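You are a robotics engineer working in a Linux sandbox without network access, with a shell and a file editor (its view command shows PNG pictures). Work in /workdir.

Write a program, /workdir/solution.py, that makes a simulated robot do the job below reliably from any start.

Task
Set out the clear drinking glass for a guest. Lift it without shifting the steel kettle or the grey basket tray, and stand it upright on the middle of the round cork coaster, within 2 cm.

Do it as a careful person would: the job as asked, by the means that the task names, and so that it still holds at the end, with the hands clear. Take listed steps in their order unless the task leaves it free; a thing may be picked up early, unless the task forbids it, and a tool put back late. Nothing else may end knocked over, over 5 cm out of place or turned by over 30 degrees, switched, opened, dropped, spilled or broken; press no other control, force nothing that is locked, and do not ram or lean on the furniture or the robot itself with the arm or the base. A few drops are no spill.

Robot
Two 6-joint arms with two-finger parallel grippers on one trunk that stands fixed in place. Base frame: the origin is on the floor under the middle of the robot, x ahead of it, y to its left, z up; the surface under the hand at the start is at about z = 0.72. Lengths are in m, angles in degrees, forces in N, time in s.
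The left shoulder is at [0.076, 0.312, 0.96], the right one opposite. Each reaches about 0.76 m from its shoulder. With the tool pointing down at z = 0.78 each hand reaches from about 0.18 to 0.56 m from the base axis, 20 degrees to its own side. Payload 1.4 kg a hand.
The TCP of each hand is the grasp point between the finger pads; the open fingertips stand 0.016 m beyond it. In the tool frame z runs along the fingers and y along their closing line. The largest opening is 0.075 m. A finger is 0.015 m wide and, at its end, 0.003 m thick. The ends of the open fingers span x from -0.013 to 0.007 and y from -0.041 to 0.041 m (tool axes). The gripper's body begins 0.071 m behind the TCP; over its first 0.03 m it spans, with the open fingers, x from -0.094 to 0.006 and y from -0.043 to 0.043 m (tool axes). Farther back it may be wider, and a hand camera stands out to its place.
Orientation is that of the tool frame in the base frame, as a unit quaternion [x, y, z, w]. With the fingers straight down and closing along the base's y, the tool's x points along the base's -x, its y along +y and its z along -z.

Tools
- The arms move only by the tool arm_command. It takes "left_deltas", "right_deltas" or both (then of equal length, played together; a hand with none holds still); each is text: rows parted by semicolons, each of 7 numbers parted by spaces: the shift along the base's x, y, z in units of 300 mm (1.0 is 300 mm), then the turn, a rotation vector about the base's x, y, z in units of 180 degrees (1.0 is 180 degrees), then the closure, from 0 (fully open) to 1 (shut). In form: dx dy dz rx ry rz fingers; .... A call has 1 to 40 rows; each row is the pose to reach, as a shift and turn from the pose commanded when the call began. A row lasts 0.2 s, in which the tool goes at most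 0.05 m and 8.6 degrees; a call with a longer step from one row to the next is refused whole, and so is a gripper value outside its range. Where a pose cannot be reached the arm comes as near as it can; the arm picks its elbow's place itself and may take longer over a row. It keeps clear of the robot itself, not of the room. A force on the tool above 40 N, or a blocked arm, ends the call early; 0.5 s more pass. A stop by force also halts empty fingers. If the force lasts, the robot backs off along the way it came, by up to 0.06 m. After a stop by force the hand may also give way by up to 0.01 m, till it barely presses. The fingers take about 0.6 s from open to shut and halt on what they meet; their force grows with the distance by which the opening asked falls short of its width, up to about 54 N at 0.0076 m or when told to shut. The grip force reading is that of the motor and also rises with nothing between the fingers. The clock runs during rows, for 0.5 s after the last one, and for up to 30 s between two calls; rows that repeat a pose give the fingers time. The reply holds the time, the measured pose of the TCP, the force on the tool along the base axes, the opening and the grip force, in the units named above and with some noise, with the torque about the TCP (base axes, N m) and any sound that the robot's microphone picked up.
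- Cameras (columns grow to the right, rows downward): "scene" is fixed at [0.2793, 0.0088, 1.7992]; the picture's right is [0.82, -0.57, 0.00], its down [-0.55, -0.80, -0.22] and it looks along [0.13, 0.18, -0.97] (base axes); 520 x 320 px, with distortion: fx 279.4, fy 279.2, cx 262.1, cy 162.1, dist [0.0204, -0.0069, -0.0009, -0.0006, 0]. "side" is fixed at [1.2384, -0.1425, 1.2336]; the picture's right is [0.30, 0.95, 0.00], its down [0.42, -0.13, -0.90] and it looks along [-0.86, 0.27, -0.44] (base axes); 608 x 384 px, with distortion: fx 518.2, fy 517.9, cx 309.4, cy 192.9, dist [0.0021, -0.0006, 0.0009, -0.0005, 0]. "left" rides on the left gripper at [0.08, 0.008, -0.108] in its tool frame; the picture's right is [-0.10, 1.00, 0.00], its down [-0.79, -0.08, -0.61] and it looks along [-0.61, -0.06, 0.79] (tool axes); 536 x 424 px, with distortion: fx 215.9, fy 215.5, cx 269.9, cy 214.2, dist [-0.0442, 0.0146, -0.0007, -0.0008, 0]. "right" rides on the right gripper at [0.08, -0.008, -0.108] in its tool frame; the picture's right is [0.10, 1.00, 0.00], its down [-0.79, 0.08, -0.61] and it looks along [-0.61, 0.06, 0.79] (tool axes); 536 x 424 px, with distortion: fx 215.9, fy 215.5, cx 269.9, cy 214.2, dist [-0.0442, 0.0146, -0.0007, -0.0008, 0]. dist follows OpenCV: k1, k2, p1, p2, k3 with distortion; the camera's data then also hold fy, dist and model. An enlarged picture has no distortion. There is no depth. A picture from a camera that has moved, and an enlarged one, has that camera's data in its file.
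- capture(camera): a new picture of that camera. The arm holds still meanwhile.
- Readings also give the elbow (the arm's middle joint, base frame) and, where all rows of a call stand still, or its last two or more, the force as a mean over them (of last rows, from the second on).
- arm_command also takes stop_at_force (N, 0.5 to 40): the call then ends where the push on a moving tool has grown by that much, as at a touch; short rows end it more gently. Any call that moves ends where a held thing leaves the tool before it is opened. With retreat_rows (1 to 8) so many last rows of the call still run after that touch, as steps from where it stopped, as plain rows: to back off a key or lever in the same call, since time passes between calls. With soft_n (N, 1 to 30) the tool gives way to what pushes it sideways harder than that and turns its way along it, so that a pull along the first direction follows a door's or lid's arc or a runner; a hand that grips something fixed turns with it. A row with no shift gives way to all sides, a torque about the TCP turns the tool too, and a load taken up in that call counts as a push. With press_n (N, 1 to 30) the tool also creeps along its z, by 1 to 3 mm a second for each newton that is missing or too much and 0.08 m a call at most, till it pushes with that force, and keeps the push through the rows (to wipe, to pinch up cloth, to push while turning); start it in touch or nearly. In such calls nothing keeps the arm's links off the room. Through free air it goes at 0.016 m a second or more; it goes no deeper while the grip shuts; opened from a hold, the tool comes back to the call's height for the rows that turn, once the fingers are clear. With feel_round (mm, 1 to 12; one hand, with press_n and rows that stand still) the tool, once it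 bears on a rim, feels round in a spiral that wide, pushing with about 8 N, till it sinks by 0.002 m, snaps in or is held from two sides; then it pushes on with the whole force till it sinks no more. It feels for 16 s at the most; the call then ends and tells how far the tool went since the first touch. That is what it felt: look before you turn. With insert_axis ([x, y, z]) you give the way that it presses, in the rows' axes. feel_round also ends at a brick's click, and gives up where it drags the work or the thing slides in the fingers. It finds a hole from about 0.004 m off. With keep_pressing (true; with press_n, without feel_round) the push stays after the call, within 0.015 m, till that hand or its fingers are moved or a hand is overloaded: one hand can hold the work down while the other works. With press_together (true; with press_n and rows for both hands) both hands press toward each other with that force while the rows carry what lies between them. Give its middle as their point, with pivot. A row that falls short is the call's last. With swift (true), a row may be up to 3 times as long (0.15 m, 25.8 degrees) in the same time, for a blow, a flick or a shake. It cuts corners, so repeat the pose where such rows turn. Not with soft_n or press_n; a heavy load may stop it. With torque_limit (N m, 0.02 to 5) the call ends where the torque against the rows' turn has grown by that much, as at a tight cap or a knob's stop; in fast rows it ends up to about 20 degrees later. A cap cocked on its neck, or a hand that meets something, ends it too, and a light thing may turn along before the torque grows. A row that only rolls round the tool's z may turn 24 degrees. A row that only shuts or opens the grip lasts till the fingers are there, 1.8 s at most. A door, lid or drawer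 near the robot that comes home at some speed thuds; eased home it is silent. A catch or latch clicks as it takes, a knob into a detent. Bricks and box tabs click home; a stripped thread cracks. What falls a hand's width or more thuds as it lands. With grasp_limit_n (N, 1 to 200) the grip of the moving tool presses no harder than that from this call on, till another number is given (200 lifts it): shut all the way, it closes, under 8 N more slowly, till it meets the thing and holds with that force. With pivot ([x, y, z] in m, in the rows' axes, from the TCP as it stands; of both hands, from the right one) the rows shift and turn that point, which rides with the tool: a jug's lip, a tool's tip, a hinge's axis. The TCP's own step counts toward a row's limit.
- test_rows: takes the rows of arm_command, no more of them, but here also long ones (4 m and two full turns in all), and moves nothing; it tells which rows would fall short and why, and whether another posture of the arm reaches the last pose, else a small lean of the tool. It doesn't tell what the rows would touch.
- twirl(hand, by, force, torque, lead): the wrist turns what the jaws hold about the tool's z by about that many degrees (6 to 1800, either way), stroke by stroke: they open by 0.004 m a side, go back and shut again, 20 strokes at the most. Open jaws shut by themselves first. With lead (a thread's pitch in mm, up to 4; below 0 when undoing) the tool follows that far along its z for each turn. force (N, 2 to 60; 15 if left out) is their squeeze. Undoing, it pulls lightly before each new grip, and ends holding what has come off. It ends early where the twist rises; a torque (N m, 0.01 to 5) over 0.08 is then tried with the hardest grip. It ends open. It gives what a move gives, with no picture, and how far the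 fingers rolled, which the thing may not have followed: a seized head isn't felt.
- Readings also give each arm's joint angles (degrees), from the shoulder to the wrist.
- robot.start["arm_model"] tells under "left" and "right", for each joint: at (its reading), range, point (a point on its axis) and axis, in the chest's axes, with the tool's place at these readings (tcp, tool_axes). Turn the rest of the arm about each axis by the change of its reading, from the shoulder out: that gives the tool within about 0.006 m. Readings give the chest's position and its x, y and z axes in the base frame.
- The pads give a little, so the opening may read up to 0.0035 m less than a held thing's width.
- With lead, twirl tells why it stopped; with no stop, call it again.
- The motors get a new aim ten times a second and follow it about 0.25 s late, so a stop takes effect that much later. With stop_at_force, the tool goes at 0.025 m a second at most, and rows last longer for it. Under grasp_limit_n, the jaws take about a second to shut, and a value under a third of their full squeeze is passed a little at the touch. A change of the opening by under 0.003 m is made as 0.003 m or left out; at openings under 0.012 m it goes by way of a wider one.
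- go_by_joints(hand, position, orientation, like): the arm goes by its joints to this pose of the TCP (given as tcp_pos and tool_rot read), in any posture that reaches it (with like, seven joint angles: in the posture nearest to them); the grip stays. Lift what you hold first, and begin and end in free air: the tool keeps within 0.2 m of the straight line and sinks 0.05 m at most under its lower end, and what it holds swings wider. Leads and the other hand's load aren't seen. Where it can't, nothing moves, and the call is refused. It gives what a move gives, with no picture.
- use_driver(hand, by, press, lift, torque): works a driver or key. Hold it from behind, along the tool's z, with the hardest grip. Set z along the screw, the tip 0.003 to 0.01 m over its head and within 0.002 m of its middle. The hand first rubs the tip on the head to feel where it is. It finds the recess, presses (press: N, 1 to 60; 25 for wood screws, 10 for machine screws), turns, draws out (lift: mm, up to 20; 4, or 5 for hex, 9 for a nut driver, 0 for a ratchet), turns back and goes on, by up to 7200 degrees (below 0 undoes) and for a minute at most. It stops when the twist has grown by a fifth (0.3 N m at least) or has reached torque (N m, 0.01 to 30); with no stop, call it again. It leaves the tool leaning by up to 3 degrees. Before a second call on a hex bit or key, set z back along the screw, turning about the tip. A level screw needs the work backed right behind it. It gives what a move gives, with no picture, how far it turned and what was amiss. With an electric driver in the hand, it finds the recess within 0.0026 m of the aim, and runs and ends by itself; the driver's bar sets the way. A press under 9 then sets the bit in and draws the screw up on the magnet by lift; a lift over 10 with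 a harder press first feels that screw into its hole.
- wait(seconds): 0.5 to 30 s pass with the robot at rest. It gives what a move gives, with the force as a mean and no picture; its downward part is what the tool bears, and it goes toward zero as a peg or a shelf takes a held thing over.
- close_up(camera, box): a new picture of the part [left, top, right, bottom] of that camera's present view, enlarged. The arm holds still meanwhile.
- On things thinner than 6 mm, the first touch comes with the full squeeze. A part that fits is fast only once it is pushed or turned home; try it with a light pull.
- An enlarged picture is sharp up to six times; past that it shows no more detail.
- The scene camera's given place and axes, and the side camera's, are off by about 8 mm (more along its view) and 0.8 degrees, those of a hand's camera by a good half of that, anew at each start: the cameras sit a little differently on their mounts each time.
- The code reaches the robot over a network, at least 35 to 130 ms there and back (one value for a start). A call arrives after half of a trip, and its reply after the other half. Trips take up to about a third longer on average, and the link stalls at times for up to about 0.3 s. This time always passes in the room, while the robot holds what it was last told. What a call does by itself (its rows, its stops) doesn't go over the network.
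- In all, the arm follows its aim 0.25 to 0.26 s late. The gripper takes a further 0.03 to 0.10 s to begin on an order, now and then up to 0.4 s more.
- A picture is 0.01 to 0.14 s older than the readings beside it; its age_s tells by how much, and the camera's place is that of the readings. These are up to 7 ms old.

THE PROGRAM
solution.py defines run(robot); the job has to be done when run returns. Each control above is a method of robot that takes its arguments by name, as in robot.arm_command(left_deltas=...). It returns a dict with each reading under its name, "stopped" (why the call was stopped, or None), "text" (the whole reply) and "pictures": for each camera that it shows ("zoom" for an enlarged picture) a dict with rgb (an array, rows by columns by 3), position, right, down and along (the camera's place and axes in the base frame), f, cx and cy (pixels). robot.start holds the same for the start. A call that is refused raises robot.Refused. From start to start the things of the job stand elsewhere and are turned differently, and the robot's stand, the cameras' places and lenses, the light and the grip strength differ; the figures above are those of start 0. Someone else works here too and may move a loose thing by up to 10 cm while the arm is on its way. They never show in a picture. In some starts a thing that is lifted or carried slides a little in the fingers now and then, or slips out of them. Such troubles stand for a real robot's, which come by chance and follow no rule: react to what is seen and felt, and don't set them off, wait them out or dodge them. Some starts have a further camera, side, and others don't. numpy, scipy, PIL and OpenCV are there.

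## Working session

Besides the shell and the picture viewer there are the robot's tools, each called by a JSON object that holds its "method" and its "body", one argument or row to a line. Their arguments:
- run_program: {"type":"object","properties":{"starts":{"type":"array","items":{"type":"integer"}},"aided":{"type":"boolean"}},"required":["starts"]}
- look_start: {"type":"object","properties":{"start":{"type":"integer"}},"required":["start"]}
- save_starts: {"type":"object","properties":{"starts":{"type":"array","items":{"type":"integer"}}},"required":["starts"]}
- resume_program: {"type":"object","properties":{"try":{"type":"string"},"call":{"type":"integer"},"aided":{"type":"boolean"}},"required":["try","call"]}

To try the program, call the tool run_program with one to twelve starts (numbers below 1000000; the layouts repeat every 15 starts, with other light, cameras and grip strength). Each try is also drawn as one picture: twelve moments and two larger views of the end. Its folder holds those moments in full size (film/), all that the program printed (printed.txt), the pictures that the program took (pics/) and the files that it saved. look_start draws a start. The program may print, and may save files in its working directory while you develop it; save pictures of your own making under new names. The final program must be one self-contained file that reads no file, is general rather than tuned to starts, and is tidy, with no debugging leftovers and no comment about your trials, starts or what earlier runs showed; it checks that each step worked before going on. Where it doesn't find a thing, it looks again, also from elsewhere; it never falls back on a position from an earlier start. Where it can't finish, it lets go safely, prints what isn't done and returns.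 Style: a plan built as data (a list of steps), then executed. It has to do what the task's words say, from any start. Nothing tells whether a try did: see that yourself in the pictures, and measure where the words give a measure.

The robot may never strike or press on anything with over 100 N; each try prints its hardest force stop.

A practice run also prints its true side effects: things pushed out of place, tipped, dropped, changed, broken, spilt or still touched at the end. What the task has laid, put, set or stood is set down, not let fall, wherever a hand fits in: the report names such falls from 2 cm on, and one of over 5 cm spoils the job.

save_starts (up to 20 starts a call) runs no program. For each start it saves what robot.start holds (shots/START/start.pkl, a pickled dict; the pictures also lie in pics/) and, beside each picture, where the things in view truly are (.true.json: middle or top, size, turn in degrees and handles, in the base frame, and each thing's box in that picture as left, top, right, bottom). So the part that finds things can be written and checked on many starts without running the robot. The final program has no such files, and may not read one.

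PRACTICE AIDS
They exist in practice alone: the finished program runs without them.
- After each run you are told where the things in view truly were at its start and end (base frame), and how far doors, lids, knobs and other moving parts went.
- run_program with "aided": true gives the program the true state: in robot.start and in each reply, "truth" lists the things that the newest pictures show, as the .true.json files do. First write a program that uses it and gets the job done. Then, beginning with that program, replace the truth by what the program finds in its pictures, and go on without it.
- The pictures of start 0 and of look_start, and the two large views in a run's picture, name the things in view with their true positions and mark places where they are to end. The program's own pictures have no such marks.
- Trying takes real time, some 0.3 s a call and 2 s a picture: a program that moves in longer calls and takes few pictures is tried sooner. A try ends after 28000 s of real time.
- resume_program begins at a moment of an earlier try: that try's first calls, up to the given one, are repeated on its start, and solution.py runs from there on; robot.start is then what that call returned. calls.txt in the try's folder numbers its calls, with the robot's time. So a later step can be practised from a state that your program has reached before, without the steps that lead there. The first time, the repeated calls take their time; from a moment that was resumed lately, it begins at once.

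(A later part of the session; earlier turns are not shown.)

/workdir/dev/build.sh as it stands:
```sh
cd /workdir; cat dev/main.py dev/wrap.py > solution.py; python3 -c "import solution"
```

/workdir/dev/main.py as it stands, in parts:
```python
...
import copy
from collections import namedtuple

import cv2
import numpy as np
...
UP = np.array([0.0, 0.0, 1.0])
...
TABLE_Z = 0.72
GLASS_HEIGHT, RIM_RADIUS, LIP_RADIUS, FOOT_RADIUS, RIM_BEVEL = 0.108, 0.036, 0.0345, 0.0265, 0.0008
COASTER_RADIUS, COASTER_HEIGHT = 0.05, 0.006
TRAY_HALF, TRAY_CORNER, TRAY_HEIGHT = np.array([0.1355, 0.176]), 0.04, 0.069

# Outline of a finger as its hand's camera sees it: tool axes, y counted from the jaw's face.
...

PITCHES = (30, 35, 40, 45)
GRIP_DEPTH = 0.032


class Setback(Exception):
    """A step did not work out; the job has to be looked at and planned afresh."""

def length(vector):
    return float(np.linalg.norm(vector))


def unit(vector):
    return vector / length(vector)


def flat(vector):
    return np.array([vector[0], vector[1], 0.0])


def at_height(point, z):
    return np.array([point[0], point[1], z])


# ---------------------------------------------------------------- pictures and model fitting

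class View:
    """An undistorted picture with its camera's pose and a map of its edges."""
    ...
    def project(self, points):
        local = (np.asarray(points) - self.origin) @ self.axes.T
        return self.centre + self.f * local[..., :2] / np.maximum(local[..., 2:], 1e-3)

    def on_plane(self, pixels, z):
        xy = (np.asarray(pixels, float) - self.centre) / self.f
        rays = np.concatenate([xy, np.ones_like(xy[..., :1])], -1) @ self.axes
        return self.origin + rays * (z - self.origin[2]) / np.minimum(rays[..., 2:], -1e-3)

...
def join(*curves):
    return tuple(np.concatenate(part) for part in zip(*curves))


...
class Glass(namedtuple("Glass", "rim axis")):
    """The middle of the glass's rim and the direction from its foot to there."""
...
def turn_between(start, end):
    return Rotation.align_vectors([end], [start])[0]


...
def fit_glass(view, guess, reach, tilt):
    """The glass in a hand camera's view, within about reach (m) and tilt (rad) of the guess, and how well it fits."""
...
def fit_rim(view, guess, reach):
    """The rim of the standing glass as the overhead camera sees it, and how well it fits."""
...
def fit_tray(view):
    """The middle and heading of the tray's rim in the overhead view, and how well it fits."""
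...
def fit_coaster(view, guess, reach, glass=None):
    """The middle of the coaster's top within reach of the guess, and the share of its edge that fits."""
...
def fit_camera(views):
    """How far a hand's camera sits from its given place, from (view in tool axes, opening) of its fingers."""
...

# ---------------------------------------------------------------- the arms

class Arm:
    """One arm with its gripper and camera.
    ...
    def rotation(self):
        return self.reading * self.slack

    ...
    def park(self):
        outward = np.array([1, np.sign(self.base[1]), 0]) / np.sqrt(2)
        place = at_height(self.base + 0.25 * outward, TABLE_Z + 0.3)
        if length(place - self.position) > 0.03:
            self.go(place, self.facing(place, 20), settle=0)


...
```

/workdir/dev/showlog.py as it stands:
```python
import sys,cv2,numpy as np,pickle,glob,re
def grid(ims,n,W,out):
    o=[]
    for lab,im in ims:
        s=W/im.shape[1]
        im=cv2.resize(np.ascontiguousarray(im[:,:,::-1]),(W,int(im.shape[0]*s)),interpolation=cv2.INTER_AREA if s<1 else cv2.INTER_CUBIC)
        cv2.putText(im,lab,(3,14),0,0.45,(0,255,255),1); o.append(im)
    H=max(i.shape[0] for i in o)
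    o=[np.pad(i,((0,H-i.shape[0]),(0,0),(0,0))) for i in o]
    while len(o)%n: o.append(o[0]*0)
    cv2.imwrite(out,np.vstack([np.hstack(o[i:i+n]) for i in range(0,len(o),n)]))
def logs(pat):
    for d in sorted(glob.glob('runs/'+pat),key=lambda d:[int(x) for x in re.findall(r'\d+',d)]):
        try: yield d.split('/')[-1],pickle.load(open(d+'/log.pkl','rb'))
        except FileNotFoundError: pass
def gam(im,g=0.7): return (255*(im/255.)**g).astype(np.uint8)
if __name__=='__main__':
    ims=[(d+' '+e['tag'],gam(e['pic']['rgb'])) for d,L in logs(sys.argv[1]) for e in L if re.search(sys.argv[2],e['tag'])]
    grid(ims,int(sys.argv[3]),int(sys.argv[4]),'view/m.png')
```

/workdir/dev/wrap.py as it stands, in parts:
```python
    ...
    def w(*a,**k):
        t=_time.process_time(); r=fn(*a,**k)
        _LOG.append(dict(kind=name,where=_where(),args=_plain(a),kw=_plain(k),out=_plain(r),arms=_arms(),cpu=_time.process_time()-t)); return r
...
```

View /workdir/runs/009_start6/film.png

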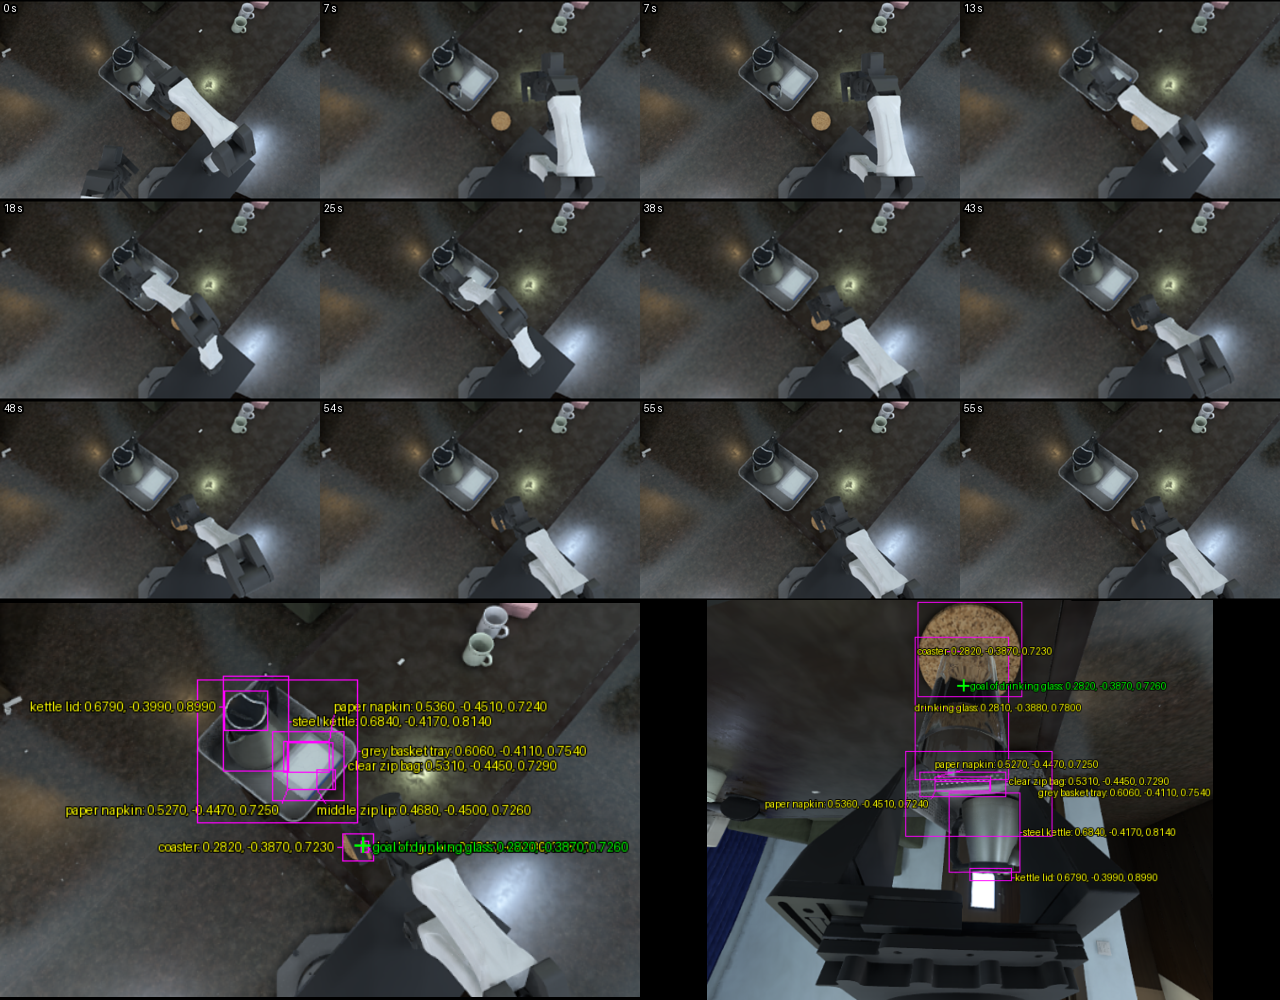

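```bash
cd /workdir; cat dev/main.py > solution.py; cat >> solution.py <<'E'

def run(robot):
    import re
    arm=Arm(robot,'right'); arm.park(); Arm(robot,'left').park()
    first=True
    for head,off in ((-22,0),(-22,-30),(-22,30),(-22,-60),(20,0),(50,0)):
      for z in (0.785,0.83,0.90):
        out=[]
        for pitch in (15,20,25,30,35,40,45):
            rs=np.arange(0.40,0.12,-0.01); rows=[]
            for r in rs:
                p=arm.base+[r*np.cos(np.radians(head)),r*np.sin(np.radians(head)),z]
                R=Rotation.from_euler('ZY',[head+off,180-pitch],degrees=True)
                rows.append(' '.join('%.5f'%x for x in [*((p-arm.position)/.3),*((R*arm.rotation.inv()).as_rotvec()/np.pi),0]))
            o=robot.test_rows(right_deltas=';'.join(rows))
            t=o.get('right hand would fall short')
            if first: print(o['text'][:600], list(o)); first=False
            m=re.search(r'rows? (\d+)',t) if t else None
            out.append(round(float(rs[int(m.group(1))-1]),2) if m else None)
        print(head,off,z,out)
E
```

```text
(no output)
```

{"method": "run_program", "body": {
  "starts": [6],
  "aided": true
}}

```text
start 6: the program ran to its end; ended at 17 s after 128 calls; force stops 0; side effects: none; picture: runs/010_start6/film.png
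truly, at the start (base frame, m): drinking glass middle [0.552, -0.331, 0.777], turned -80.0 degrees; coaster top [0.282, -0.387, 0.726], turned -1.0 degrees; steel kettle middle [0.684, -0.417, 0.814], turned -73.0 degrees; coaster middle [0.282, -0.387, 0.723], turned -1.0 degrees; clear zip bag middle [0.531, -0.445, 0.729]; paper napkin middle [0.527, -0.447, 0.725], its own corners [[0.482, -0.393, 0.724], [0.499, -0.51, 0.725], [0.572, -0.5, 0.725], [0.555, -0.383, 0.725]], 100% lying open; paper napkin middle [0.53, -0.443, 0.724], its own corners [[0.487, -0.389, 0.724], [0.499, -0.506, 0.724], [0.573, -0.498, 0.724], [0.56, -0.381, 0.724]], 100% lying open; paper napkin middle [0.536, -0.451, 0.724], its own corners [[0.499, -0.392, 0.724], [0.499, -0.51, 0.724], [0.573, -0.51, 0.724], [0.573, -0.392, 0.724]], 100% lying open; kettle lid middle [0.679, -0.399, 0.899], turned to -0.0 degrees (shut 0.0, open 82.0); grey basket tray middle [0.606, -0.411, 0.754], turned -86.0 degrees; kettle switch middle [0.707, -0.491, 0.905], turned to 0.0 degrees (shut 0.0, open 14.0)
truly, at the end (base frame, m): drinking glass middle [0.552, -0.331, 0.777], turned -80.0 degrees; coaster top [0.282, -0.387, 0.726], turned -1.0 degrees; steel kettle middle [0.684, -0.417, 0.814], turned -73.0 degrees; coaster middle [0.282, -0.387, 0.723], turned -1.0 degrees; middle zip lip middle [0.468, -0.45, 0.726], turned -86.0 degrees; clear zip bag middle [0.531, -0.445, 0.729]; paper napkin middle [0.527, -0.447, 0.725], its own corners [[0.482, -0.393, 0.724], [0.499, -0.51, 0.725], [0.572, -0.5, 0.725], [0.555, -0.383, 0.725]], 100% lying open; paper napkin middle [0.53, -0.443, 0.724], its own corners [[0.487, -0.389, 0.724], [0.499, -0.506, 0.724], [0.573, -0.498, 0.724], [0.56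, -0.381, 0.724]], 100% lying open; paper napkin middle [0.536, -0.451, 0.724], its own corners [[0.499, -0.392, 0.724], [0.499, -0.51, 0.724], [0.573, -0.51, 0.724], [0.573, -0.392, 0.724]], 100% lying open
truly, parts that move: kettle lid turns from 0 (shut) to 82 (open) degrees: -0 at the start, -0 to -0 on the way, -0 at the end; kettle switch turns from 0 (shut) to 14 (open) degrees: 0 at the start, 0 to 0 on the way, 0 at the end
right hand would fall short: row 24, 25, 26, 27, 28, 29 (row 24: the arm would meet the robot's body; short by 0.013 m and 0.0 degrees; no clear posture reaches the last pose from here) ['stopped', 'text', 'right hand would fall short', 'truth', 'pictures']
-22 0 0.785 [0.17, 0.23, 0.26, 0.26, 0.27, 0.27, 0.27]
-22 0 0.83 [0.18, 0.18, 0.18, 0.19, 0.2, 0.26, 0.27]
-22 0 0.9 [0.18, 0.19, 0.2, 0.21, 0.21, 0.22, 0.21]
-22 -30 0.785 [0.17, 0.2, 0.22, 0.22, 0.22, 0.23, 0.23]
-22 -30 0.83 [0.16, 0.16, 0.16, 0.17, 0.17, 0.22, 0.23]
-22 -30 0.9 [0.14, 0.15, 0.16, 0.16, 0.16, 0.16, 0.15]
-22 30 0.785 [0.17, 0.24, 0.26, 0.27, 0.27, 0.27, 0.27]
-22 30 0.83 [0.13, 0.14, 0.15, 0.17, 0.19, 0.27, 0.27]
-22 30 0.9 [None, None, 0.12, 0.12, 0.12, 0.12, 0.13]
-22 -60 0.785 [0.18, 0.18, 0.18, 0.18, 0.18, 0.18, 0.18]
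-22 -60 0.83 [0.16, 0.16, 0.17, 0.17, 0.17, 0.17, 0.17]
-22 -60 0.9 [0.12, 0.13, 0.13, 0.13, 0.13, 0.14, 0.13]
20 0 0.785 [0.17, 0.23, 0.25, 0.25, 0.26, 0.26, 0.26]
20 0 0.83 [0.18, 0.18, 0.18, 0.19, 0.19, 0.26, 0.26]
20 0 0.9 [0.18, 0.19, 0.21, 0.21, 0.22, 0.22, 0.22]
50 0 0.785 [0.25, 0.28, 0.3, 0.3, 0.31, 0.31, 0.4]
50 0 0.83 [0.23, 0.23, 0.24, 0.24, 0.25, 0.31, 0.31]
50 0 0.9 [0.18, 0.19, 0.21, 0.21, 0.22, 0.22, 0.22]
```

```bash
cd /workdir; cat > dev/lift.py <<'E'
import sys; sys.path.insert(0,'dev')
from rep import *
def ctx(e):
    v=e['args'][0]; h=min(e['arms'],key=lambda h:length(e['arms'][h]['p']-v['position'])); a=e['arms'][h]
    R=Rotation.from_quat(a['read'])*Rotation.from_rotvec(a['slack']); y=R.apply([0,1,0]); u=unit(np.cross(y,UP)); return np.array([u,np.cross(UP,u),UP])
for d,L in logs(sys.argv[1]):
    s=d+' '; f0=None
    for e in L:
        if e['kind']=='fit_glass' and 'see_held' in e['where']:
            rim,ax=e['out'][0]; f=rim-ax*GLASS_HEIGHT; w=e['where'].split('/')[0]
            if w in('grip','line_up'): f0=f
            else: s+=f"{w[:4]}{np.round(ctx(e)@(f-f0)*1000).astype(int).tolist()}/{np.degrees(ctx(e)@ax)[0]:.1f} "
        if e['kind']=='arm_command' and e['out']['stopped']: s+=e['out']['stopped'][11:17]+' '
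        if e['kind']=='fit_rim': s+=f'rim{e["out"][1]:.2f} '
        if e['kind']=='fit_coaster': s+=f'c{e["out"][1]:.2f} '
    print(s)
E
python3 dev/lift.py '009*'; python3 dev/rep.py '009*' 'let_go.*fit_rim' q
```

```text
009_start1 c0.84 rim0.62 lift[-13, 1, 8]/3.8 lift[-2, 3, 96]/0.4 row 6  set_[4, 0, -9]/-0.7 rim0.55 
009_start2 c0.87 rim0.67 lift[-14, -1, 15]/3.0 lift[3, 1, 97]/0.5 row 8  set_[1, 2, -11]/-0.4 rim0.49 
009_start3 c0.83 rim0.58 lift[-12, 0, 15]/2.5 lift[-1, -1, 98]/0.9 c0.38 c0.47 c0.58 row 10 set_[10, 0, -9]/-0.6 c0.47 rim0.56 
009_start4 c0.83 rim0.64 lift[-15, 0, 13]/3.3 lift[3, -1, 103]/-0.3 c0.31 c0.36 c0.43 row 8  set_[3, 0, -9]/0.4 c0.58 rim0.57 
009_start5 c0.94 rim0.69 lift[-18, 1, 12]/6.7 lift[-2, 2, 96]/1.5 row 6  set_[2, 0, -9]/-0.4 rim0.49 
009_start6 c0.84 rim0.55 lift[-15, 1, 19]/3.3 lift[3, 1, 99]/-0.0 c0.33 c0.41 c0.45 set_[1, 1, -1]/0.2 c0.41 rim0.22 
009_start7 c0.76 rim0.60 lift[-13, 0, 10]/2.5 lift[-1, 1, 106]/0.2 row 8  set_[7, 0, -9]/-1.5 rim0.53 
009_start8 c0.90 rim0.69 lift[-13, 0, 14]/3.0 lift[0, 1, 98]/0.1 c0.34 c0.36 c0.38 row 7  set_[2, 0, -8]/-0.6 c0.40 rim0.55 
```

View /workdir/view/m.png

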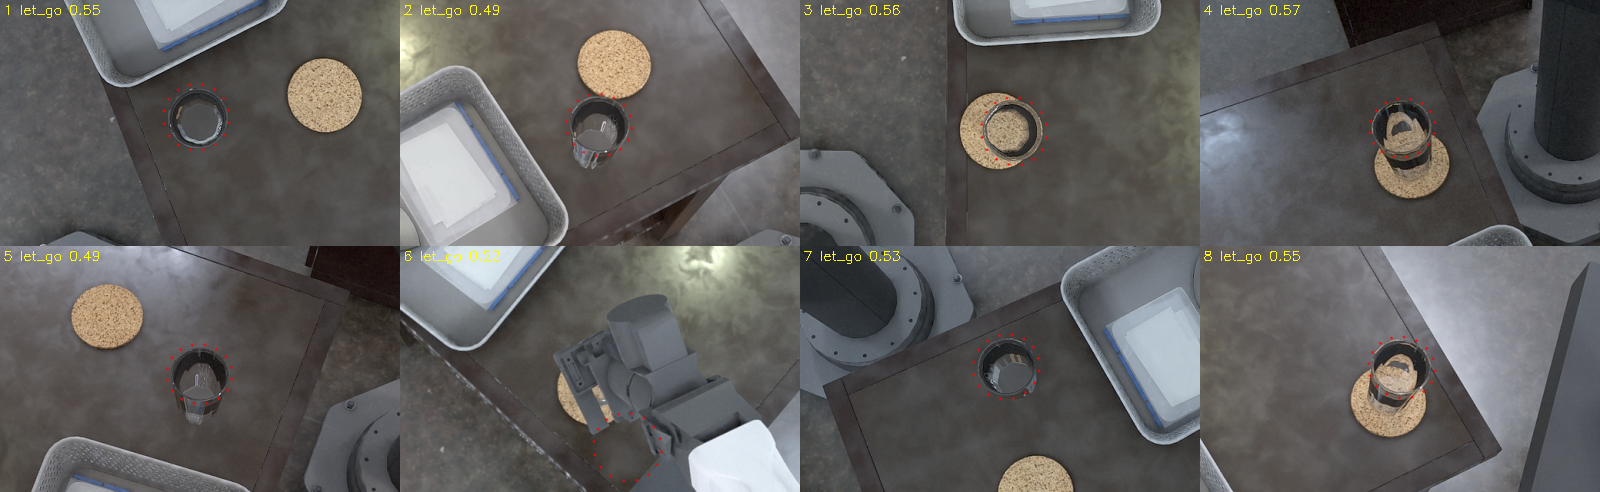

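```bash
cd /workdir; python3 - <<'E'
s=open('dev/main.py').read()
a=s.index('# ---------------------------------------------------------------- the arms')
s=s[:a]+'''# ---------------------------------------------------------------- the robot

class FixedCamera:
    def __init__(self, robot, name):
        self.robot, self.name = robot, name
        self.whole = View(robot.start["pictures"][name])

    def look(self, point=None, radius=None):
        """A picture of the surroundings of the point, or else of the whole view."""
        if point is None:
            return View(self.robot.capture(camera=self.name)["pictures"][self.name])
        return View(self.robot.close_up(camera=self.name, box=self.whole.box(point, radius))["pictures"]["zoom"])


class Arm:
    """One arm with its gripper and camera.

    The joints give, so the hand is turned a few degrees from its reading. `slack` holds that turn as
    the camera last saw it, and `rotation` is the reading with the slack added.
    """

    def __init__(self, robot, side):
        self.robot, self.side = robot, side
        self.outward = 1 if side == "left" else -1
        self.closure = 0.0
        self.slack = Rotation.identity()
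        self.read(robot.start)
        view = View(robot.start["pictures"][side])
        self.camera = view.posed(self.reading.inv().apply(view.origin - self.position),
                                 view.axes @ self.reading.as_matrix())
        self.camera_shift = np.zeros(3)
        self.finger_views = []
        model = robot.start["arm_model"][side]
        joints = np.array(model["point"]) + robot.start["chest position"]
        self.shoulder = at_height(joints[0], joints[1, 2])
        self.shoulder_out = length(flat(joints[1] - joints[0]))
        self.span = length(joints[3] - joints[1]) + length(joints[4] - joints[3])
        self.wrist = np.array(model["tool_axes"]) @ (np.array(model["point"][4]) - model["tcp"])

    def read(self, reply):
        self.position = np.array(reply[f"{self.side}_tcp_pos"])
        self.reading = Rotation.from_quat(reply[f"{self.side}_tool_rot"])
        self.opening = reply[f"{self.side}_width"]

    @property
    def rotation(self):
        return self.reading * self.slack

    @property
    def ahead(self):
        """The level direction in which the fingers point."""
        return unit(np.cross(self.rotation.apply([0, 1, 0]), UP))

    @property
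    def holding(self):
        return self.closure == 1 and 0.05 < self.opening < 0.074

    def polar(self, point):
        """Bearing, distance and height of a point, about the arm's upright joint."""
        way = flat(point - self.shoulder)
        return np.array([np.arctan2(way[1], way[0]), length(way), point[2]])

    def point_at(self, bearing, distance, z):
        return at_height(self.shoulder + distance * level_direction(bearing), z)

    def heading_at(self, point):
        """The way to point the hand there: along the arm, but turned aside where its camera would meet the trunk."""
        bearing = self.polar(point)[0]
        least = np.arccos(np.clip((point[0] - TRUNK_FRONT) / CAMERA_BEHIND, 0, 1))
        return np.copysign(max(abs(bearing), least), bearing)

    def spare_reach(self, points, pitch):
        """How much farther out than the points the TCP can go at this pitch."""
        back, _, rise = tool_rotation(0, pitch).apply(self.wrist)
        rise = points[..., 2] + rise - self.shoulder[2]
        reach = self.shoulder_out + np.sqrt(self.span ** 2 - rise ** 2) - back
        return reach - np.linalg.norm((points - self.shoulder)[..., :2], axis=-1)

    def move(self, position, rotation=None, step=0.03, settle=2, **options):
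        """Swing to the pose round the upright joint, easing in and out; gives the reason if it was stopped."""
        start, end = self.polar(self.position), self.polar(position)
        turn = np.zeros(3) if rotation is None else (rotation * self.rotation.inv()).as_rotvec()
        way = length((end - start) * [max(start[1], end[1]), 1, 1])
        count = int(np.ceil(max(min(way / step, 36), length(turn) / np.radians(5), 2)))
        times = np.minimum(np.arange(1, count + settle + 1) / count, 1)
        rows = [[*(self.point_at(*(start + share * (end - start))) - self.position) / 0.3, *share * turn / np.pi,
                 self.closure] for share in times ** 2 * (3 - 2 * times)]
        text = ";".join(" ".join(f"{value:.5f}" for value in row) for row in rows)
        reply = self.robot.arm_command(**{f"{self.side}_deltas": text}, **options)
        self.read(reply)
        if any("out of reach" in key for key in reply):
            raise OutOfReach(f"the {self.side} arm cannot reach the pose")
        return reply["stopped"]

    def go(self, position, rotation=None, **options):
        stopped = self.move(position, rotation, **options)
        if stopped:
            raise Setback(f"the {self.side} arm was stopped ({stopped})")

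    def heaved(self, height):
        """The pose after a small swing about the shoulder, whose spring takes up a change of load that way."""
        turn = Rotation.from_rotvec(np.cross(unit(flat(self.position - self.shoulder)), UP) * height / self.span)
        position = self.shoulder + turn.apply(self.position - self.shoulder)
        return at_height(position, self.position[2] + height), turn * self.rotation

    def set_grip(self, closure):
        self.closure = closure
        self.move(self.position)

    def withdraw(self):
        """Rise from among the things on the table, drawing in a stretched arm on the way."""
        for _ in range(3):
            bearing, distance, z = self.polar(self.position)
            if z > CLEAR_Z:
                return
            back = np.clip(distance - 0.3, 0, 0.035)
            self.go(self.position + 0.07 * UP - back * self.ahead, step=0.015, settle=0)

    def park(self, bearing=45, distance=0.25, z=TABLE_Z + 0.3, pitch=20):
        """Go to a pose high beside the table; the bearing counts toward the arm's own side."""
        bearing = self.outward * np.radians(bearing)
        place = self.point_at(bearing, distance, z)
        if length(place - self.position) > 0.03:
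            self.withdraw()
            self.go(place, tool_rotation(bearing, pitch), settle=0)
        if self.closure:
            self.set_grip(0)

    def posed(self, view):
        """The view from where this hand's camera really is, as far as that is known."""
        turn = self.rotation
        return view.posed(self.position + turn.apply(self.camera.origin + self.camera_shift),
                          self.camera.axes @ turn.as_matrix().T)

    def look(self, point=None, radius=None):
        """A picture of the surroundings of the point, or else of the whole view."""
        if point is None:
            view = View(self.robot.capture(camera=self.side)["pictures"][self.side])
        else:
            box = self.posed(self.camera).box(point, radius)
            view = View(self.robot.close_up(camera=self.side, box=box)["pictures"]["zoom"])
        self.reading = Rotation.from_matrix(view.axes.T @ self.camera.axes)
        self.position = view.origin - self.reading.apply(self.camera.origin)
        return self.posed(view)

    def calibrate(self):
        """Add a picture of the fingers, and work out from all of them where the camera sits."""
        view = self.look(self.position + self.rotation.apply([0, 0, -0.012]), 0.055)
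        self.finger_views.append((view.posed(self.camera.origin, self.camera.axes), self.opening))
        self.camera_shift, score = fit_camera(self.finger_views)
        return score

    def level(self, glass):
        """Learn the slack from a glass that stands upright; gives that glass as it then lies from the hand."""
        turn = turn_between(glass.axis, UP)
        self.slack = self.reading.inv() * turn * self.rotation
        return Glass(self.position + turn.apply(glass.rim - self.position), UP)


# ---------------------------------------------------------------- the job

class Tray(namedtuple("Tray", "middle heading")):
    def local(self, points):
        return Rotation.from_rotvec(-self.heading * UP).apply(points - self.middle)[..., :2]

    def outside(self, points):
        """How far the points lie outside the tray's rim; below zero within it."""
        beyond = np.abs(self.local(points)) - TRAY_HALF + TRAY_CORNER
        return np.linalg.norm(beyond.clip(0), axis=-1) + beyond.max(-1).clip(None, 0) - TRAY_CORNER


Leg = namedtuple("Leg", "arm goal on_coaster")
Step = namedtuple("Step", "name action")


class Job:
    """What is known of the table, and the steps that move the glass.

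    `tray`, `coaster` and `rim` are places as surveyed. `glass` and `target` are places as the working hand
    finds them, which differ from those by `bias`. `grasp` is the held glass in that hand's tool axes.
    """

    def __init__(self, robot):
        self.arms = [Arm(robot, side) for side in ("left", "right")]
        self.fixed = {name: FixedCamera(robot, name) for name in ("scene", "side") if name in robot.start["pictures"]}
        self.tray = self.coaster = self.rim = self.expected = None
        self.glass = self.target = self.grasp = None
        self.bias = np.zeros(3)
        self.margin = 0.02

    # Surveying

    def eyes(self):
        """The cameras to survey with, one after the other, each with the arms out of its way."""
        for bearing in (45, 70):
            for arm in self.arms:
                arm.park(bearing)
            yield self.fixed["scene"]
        if "side" in self.fixed:
            yield self.fixed["side"]
        for arm in self.arms:
            for bearing in (-30, 5):
                arm.park(bearing, 0.3, TABLE_Z + 0.33, 0)
                yield arm
            arm.park()

    def find_rim(self, eye):
        places = [place for place in (self.expected, self.tray.middle, self.coaster) if place is not None]
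        for place in places:
            guess = at_height(place, STANDING_Z + GLASS_HEIGHT)
            rim, score = fit_rim(eye.look(guess, 0.2), guess, 0.17)
            if score > 0.46:
                return rim
        return None

    def survey(self):
        """Find the tray, the coaster and the glass afresh."""
        self.tray = self.coaster = self.rim = None
        for eye in self.eyes():
            view = eye.look()
            if self.tray is None:
                middle, heading, score = fit_tray(view)
                self.tray = Tray(middle, heading) if score > 0.45 else None
            if self.coaster is None:
                place, score = fit_coaster(view, np.array([0.5, 0, COASTER_Z]), 0.6)
                self.coaster = view.on_plane(view.project(place), COASTER_Z) if score > 0.25 else None
            if self.rim is None and self.tray is not None:
                self.rim = self.find_rim(eye)
            if self.rim is not None and self.coaster is not None:
                break
        else:
            missing = "tray" if self.tray is None else "coaster" if self.coaster is None else "standing glass"
            raise Setback(f"no camera finds the {missing}")
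        self.expected = self.rim
        if length(flat(self.rim - self.coaster)) < 0.1:
            view = eye.look(self.coaster + 0.04 * UP, 0.12)
            self.rim, _ = fit_rim(view, self.rim, 0.01)
            place, _ = fit_coaster(view, self.coaster, 0.03, Glass(self.rim, UP))
            self.coaster = view.on_plane(view.project(place), COASTER_Z)
        for arm in self.arms:
            if arm is eye:
                arm.park()

    def miss(self):
        return length(flat(self.rim - self.coaster))

    # Planning

    def pitch_for(self, arm, *places):
        """The steepest pitch at which the arm can lift the glass at all the places, or None."""
        points = np.array([at_height(place, STANDING_Z + GLASS_HEIGHT + HIGH_CARRY - DEEP_GRIP) for place in places])
        return next((pitch for pitch in PITCHES if arm.spare_reach(points, pitch).min() > self.margin), None)

    def free_spot(self, arms):
        """A place for the glass on the table between tray and coaster that these arms reach."""
        coaster = self.tray.local(self.coaster)
        low, high = np.minimum(-TRAY_HALF, coaster - COASTER_RADIUS), np.maximum(TRAY_HALF, coaster + COASTER_RADIUS)
        spots = np.stack(np.meshgrid(*(np.arange(a, b, 0.005) for a, b in zip(low, high))), -1).reshape(-1, 2)
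        places = Rotation.from_rotvec(self.tray.heading * UP).apply(np.c_[spots, np.zeros(len(spots))])
        places += at_height(self.tray.middle, STANDING_Z + GLASS_HEIGHT + HIGH_CARRY - DEEP_GRIP)
        room = [np.minimum(spots - low, high - spots).min(1) - 0.06, self.tray.outside(places) - 0.06,
                np.linalg.norm(spots - coaster, axis=1) - 0.1, places[:, 0] - TRUNK_FRONT - CAMERA_BEHIND]
        room += [arm.spare_reach(places, PITCHES[-1]) - self.margin for arm in arms]
        return at_height(places[np.min(room, 0).argmax()], TABLE_Z)

    def next_leg(self):
        """Straight to the coaster if one arm reaches both; else to a spot where the other arm takes over."""
        pitches = [(self.pitch_for(arm, self.rim, self.coaster), arm) for arm in self.arms]
        direct = sorted(((pitch, arm) for pitch, arm in pitches if pitch), key=lambda choice: choice[0])
        if direct:
            return Leg(direct[0][1], self.coaster, True)
        arm = min(self.arms, key=lambda arm: arm.polar(self.rim)[1])
        return Leg(arm, self.free_spot(self.arms), False)

    def plan(self):
        leg = self.next_leg()
        return [Step("approach the glass", partial(self.approach, leg)),
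                Step("put the fingers round it", partial(self.straddle, leg.arm)),
                Step("grip it", partial(self.grip, leg.arm)),
                Step("lift it", partial(self.lift, leg.arm))] + self.placing_plan(leg)

    def placing_plan(self, leg):
        return [Step("carry it", partial(self.carry, leg)),
                Step("line it up", partial(self.line_up, leg)),
                Step("set it down", partial(self.set_down, leg.arm)),
                Step("let go of it", partial(self.let_go, leg.arm))]

    def rescue_plan(self):
        """The steps that put down a glass that is still in a hand."""
        return [step for arm in self.arms if arm.holding
                for step in self.placing_plan(Leg(arm, self.free_spot([arm]), False))]

    # Watching the glass from the hand

    def see_standing(self, arm, rim, reach, tilt):
        glass, score = fit_glass(arm.look(rim - 0.015 * UP, 0.07 + reach), Glass(rim, UP), reach, tilt)
        if score < 0.33 or length(glass.rim - rim) > 2 * reach:
            raise Setback("the glass does not stand where it was seen")
        self.glass = arm.level(glass)

    def see_held(self, arm):
        """Check that the glass is still in the hand, and see how it sits there now."""
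        if not arm.holding:
            raise Setback("the glass is not in the hand")
        view = arm.look(self.held(arm).rim - 0.04 * UP, 0.085)
        fits = [fit_glass(view, self.held(arm), *limits) for limits in ((0.004, 0.04), (0.012, 0.2))]
        glass, score = fits[1] if fits[1][1] > fits[0][1] + 0.04 else fits[0]
        if score > 0.3:
            self.note_grasp(arm, glass)

    def note_grasp(self, arm, glass):
        back = arm.rotation.inv()
        self.grasp = Glass(back.apply(glass.rim - arm.position), back.apply(glass.axis))

    def held(self, arm):
        return Glass(arm.position + arm.rotation.apply(self.grasp.rim), arm.rotation.apply(self.grasp.axis))

    # Picking up

    def stand_off(self, arm, rim, back, height, pitch):
        heading = arm.heading_at(rim)
        arm.go(rim - back * level_direction(heading) + height * UP, tool_rotation(heading, pitch))

    def approach(self, leg):
        arm = leg.arm
        self.stand_off(arm, self.rim, 0.1, 0.1, self.pitch_for(arm, self.rim) or PITCHES[-1])
        if not arm.finger_views:
            arm.set_grip(1)
            arm.calibrate()
            arm.set_grip(0)
        arm.calibrate()
        self.see_standing(arm, self.rim, 0.06, 0.1)
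        self.bias = flat(self.glass.rim - self.rim)
        pitch = self.pitch_for(arm, self.glass.rim, leg.goal + self.bias) or PITCHES[-1] + 3
        self.stand_off(arm, self.glass.rim, 0.04, 0.04, max(pitch - arm.slack.as_rotvec(degrees=True)[1], PITCHES[0]))
        if arm.calibrate() < 0.3:
            raise Setback("the hand's camera does not make out its fingers")
        self.see_standing(arm, self.glass.rim, 0.015, 0.04)

    def grip_depth(self, arm):
        """How far below the rim to grip: less where a fingertip would come near the tray's wall."""
        side = np.cross(UP, arm.ahead)
        tips = [self.rim + along * arm.ahead + across * side for along in (-0.01, 0.015) for across in (-0.044, 0.044)]
        return DEEP_GRIP if np.abs(self.tray.outside(np.array(tips)) + 0.003).min() > 0.013 else SHALLOW_GRIP

    def straddle(self, arm):
        """The glass all but fills the open jaws: go down behind its widest part, then forward round it."""
        depth = self.grip_depth(arm)
        for back, height in ((0.036, 0.025), (0.036, -0.01), (0.018, -0.7 * depth), (0, -depth)):
            for _ in range(4):
                arm.go(self.glass.rim - back * arm.ahead + height * UP, step=0.015)
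                self.see_standing(arm, self.glass.rim, 0.004, 0.02)
                miss = self.glass.rim - back * arm.ahead + height * UP - arm.position
                if abs(miss @ np.cross(UP, arm.ahead)) < (0.0025 if back else 0.004) and length(miss) < 0.01:
                    break
            else:
                raise Setback("the hand does not come into line with the glass")
        self.bias = flat(self.glass.rim - self.rim)

    def grip(self, arm):
        self.note_grasp(arm, self.glass)
        arm.set_grip(1)
        self.see_held(arm)

    def lift(self, arm):
        position, rotation = arm.heaved(0.025)
        arm.go(position + 0.025 * UP, rotation, step=0.012)
        self.see_held(arm)
        self.rise(arm, self.glass.foot, LOW_CARRY)

    # Carrying and putting down

    def bring(self, arm, foot):
        """Bring the held glass's foot to this point, upright."""
        heading = turn_between(arm.ahead, level_direction(arm.heading_at(foot)))
        rotation = heading * turn_between(self.held(arm).axis, UP) * arm.rotation
        arm.go(foot - rotation.apply(self.grasp.foot), rotation, step=0.02)
        self.expected = foot - self.bias
        self.see_held(arm)

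    def rise(self, arm, place, height):
        """Raise the glass over the place till its foot is this high above where it stood."""
        aim = at_height(place, self.glass.foot[2] + height)
        for _ in range(3):
            if self.held(arm).foot[2] > aim[2] - 0.008:
                return
            self.bring(arm, aim)
        raise Setback("the arm does not raise the glass")

    def travel(self, arm):
        """Carry the glass over the target: low over the bare table, high where the tray is near the way."""
        foot = self.held(arm).foot
        way = [arm.point_at(*polar) for polar in np.linspace(arm.polar(foot), arm.polar(self.target), 20)]
        height = LOW_CARRY if self.tray.outside(np.array(way) - self.bias).min() > 0.05 else HIGH_CARRY
        self.rise(arm, foot, height)
        self.bring(arm, at_height(self.target, self.glass.foot[2] + height))

    def carry(self, leg):
        self.target = leg.goal + self.bias + (self.glass.foot[2] - STANDING_Z) * UP
        self.travel(leg.arm)

    def line_up(self, leg):
        """Lower the glass to just above its place, steering by the coaster as the hand's camera sees it."""
        arm = leg.arm
        for _ in range(8):
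            if leg.on_coaster:
                place, score = fit_coaster(arm.look(), self.target, 0.15, self.held(arm))
                if score < 0.12 or abs(place[2] - self.target[2]) > 0.03:
                    raise Setback("the hand's camera does not see the coaster")
                self.target = place
            miss = self.held(arm).foot - self.target
            if length(flat(miss)) < 0.005 and miss[2] < 0.02:
                return
            if length(flat(miss)) > 0.04:
                self.travel(arm)
            else:
                self.bring(arm, self.target + max(0.012, 0.4 * miss[2]) * UP)
        if length(flat(self.held(arm).foot - self.target)) > 0.01:
            raise Setback("the glass does not come into line with its place")

    def set_down(self, arm):
        """Go down in short steps till the hand follows no longer."""
        for _ in range(10):
            before = arm.position[2]
            stopped = arm.move(*arm.heaved(-0.007), stop_at_force=6)
            gap = self.held(arm).foot[2] - self.target[2]
            if not arm.holding:
                raise Setback("the glass is not in the hand")
            if gap < 0.007 and (stopped or before - arm.position[2] < 0.002):
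                return
            if gap < -0.025:
                break
        raise Setback("the glass does not come to stand")

    def let_go(self, arm):
        rim = self.held(arm).rim
        arm.set_grip(0)
        self.see_standing(arm, rim, 0.008, 0.06)
        side = np.cross(UP, arm.ahead)
        arm.go(arm.position + side * (side @ (self.glass.rim - arm.position)))
        arm.withdraw()


def execute(plan):
    for step in plan:
        try:
            step.action()
        except Setback as setback:
            raise type(setback)(f"could not {step.name}: {setback}") from None


def run(robot):
    job = Job(robot)
    for _ in range(ROUNDS):
        try:
            execute(job.rescue_plan())
            job.survey()
            if job.miss() < TOLERANCE:
                print(f"Done, {1000 * job.miss():.0f} mm off.")
                return
            execute(job.plan())
        except Setback as setback:
            print(setback)
            if isinstance(setback, OutOfReach):
                job.margin += 0.015
            if "no camera" in str(setback):
                break
    print("Not done.")
'''
s=s.replace('''PITCHES = (30, 35, 40, 45)
GRIP_DEPTH = 0.032
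''','''TRUNK_FRONT, CAMERA_BEHIND = 0.215, 0.13   # the hand's camera has to stay ahead of this x; how far it trails the TCP
PITCHES = (30, 35, 40, 45)                 # degrees by which the fingers may point forward from straight down
DEEP_GRIP, SHALLOW_GRIP = 0.03, 0.018      # the TCP below the glass's rim
LOW_CARRY, HIGH_CARRY = 0.04, 0.095        # the glass's foot above where it stood
CLEAR_Z = TABLE_Z + 0.19                   # from here on up the empty hand passes over the glass
TOLERANCE = 0.014                          # the glass's middle from the coaster's, as measured
ROUNDS = 10
''')
s=s.replace('''COASTER_RADIUS, COASTER_HEIGHT = 0.05, 0.006
''','''COASTER_RADIUS, COASTER_HEIGHT = 0.05, 0.006
COASTER_Z, STANDING_Z = TABLE_Z + COASTER_HEIGHT, TABLE_Z + 0.003
''')
s=s.replace('''def length(vector):''','''class OutOfReach(Setback):
    pass


def length(vector):''')
s=s.replace('''# ---------------------------------------------------------------- pictures and model fitting''','''def level_direction(heading):
    return np.array([np.cos(heading), np.sin(heading), 0.0])


def tool_rotation(heading, pitch):
    """The jaws level, and the fingers pitched (degrees) from straight down toward the heading (radians)."""
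    return Rotation.from_euler("ZY", [heading, np.radians(180 - pitch)])


# ---------------------------------------------------------------- pictures and model fitting''')
s=s.replace("from collections import namedtuple\n","from collections import namedtuple\nfrom functools import partial\n")
open('dev/main.py','w').write(s)
E
sh dev/build.sh
```

```text
(no output)
```

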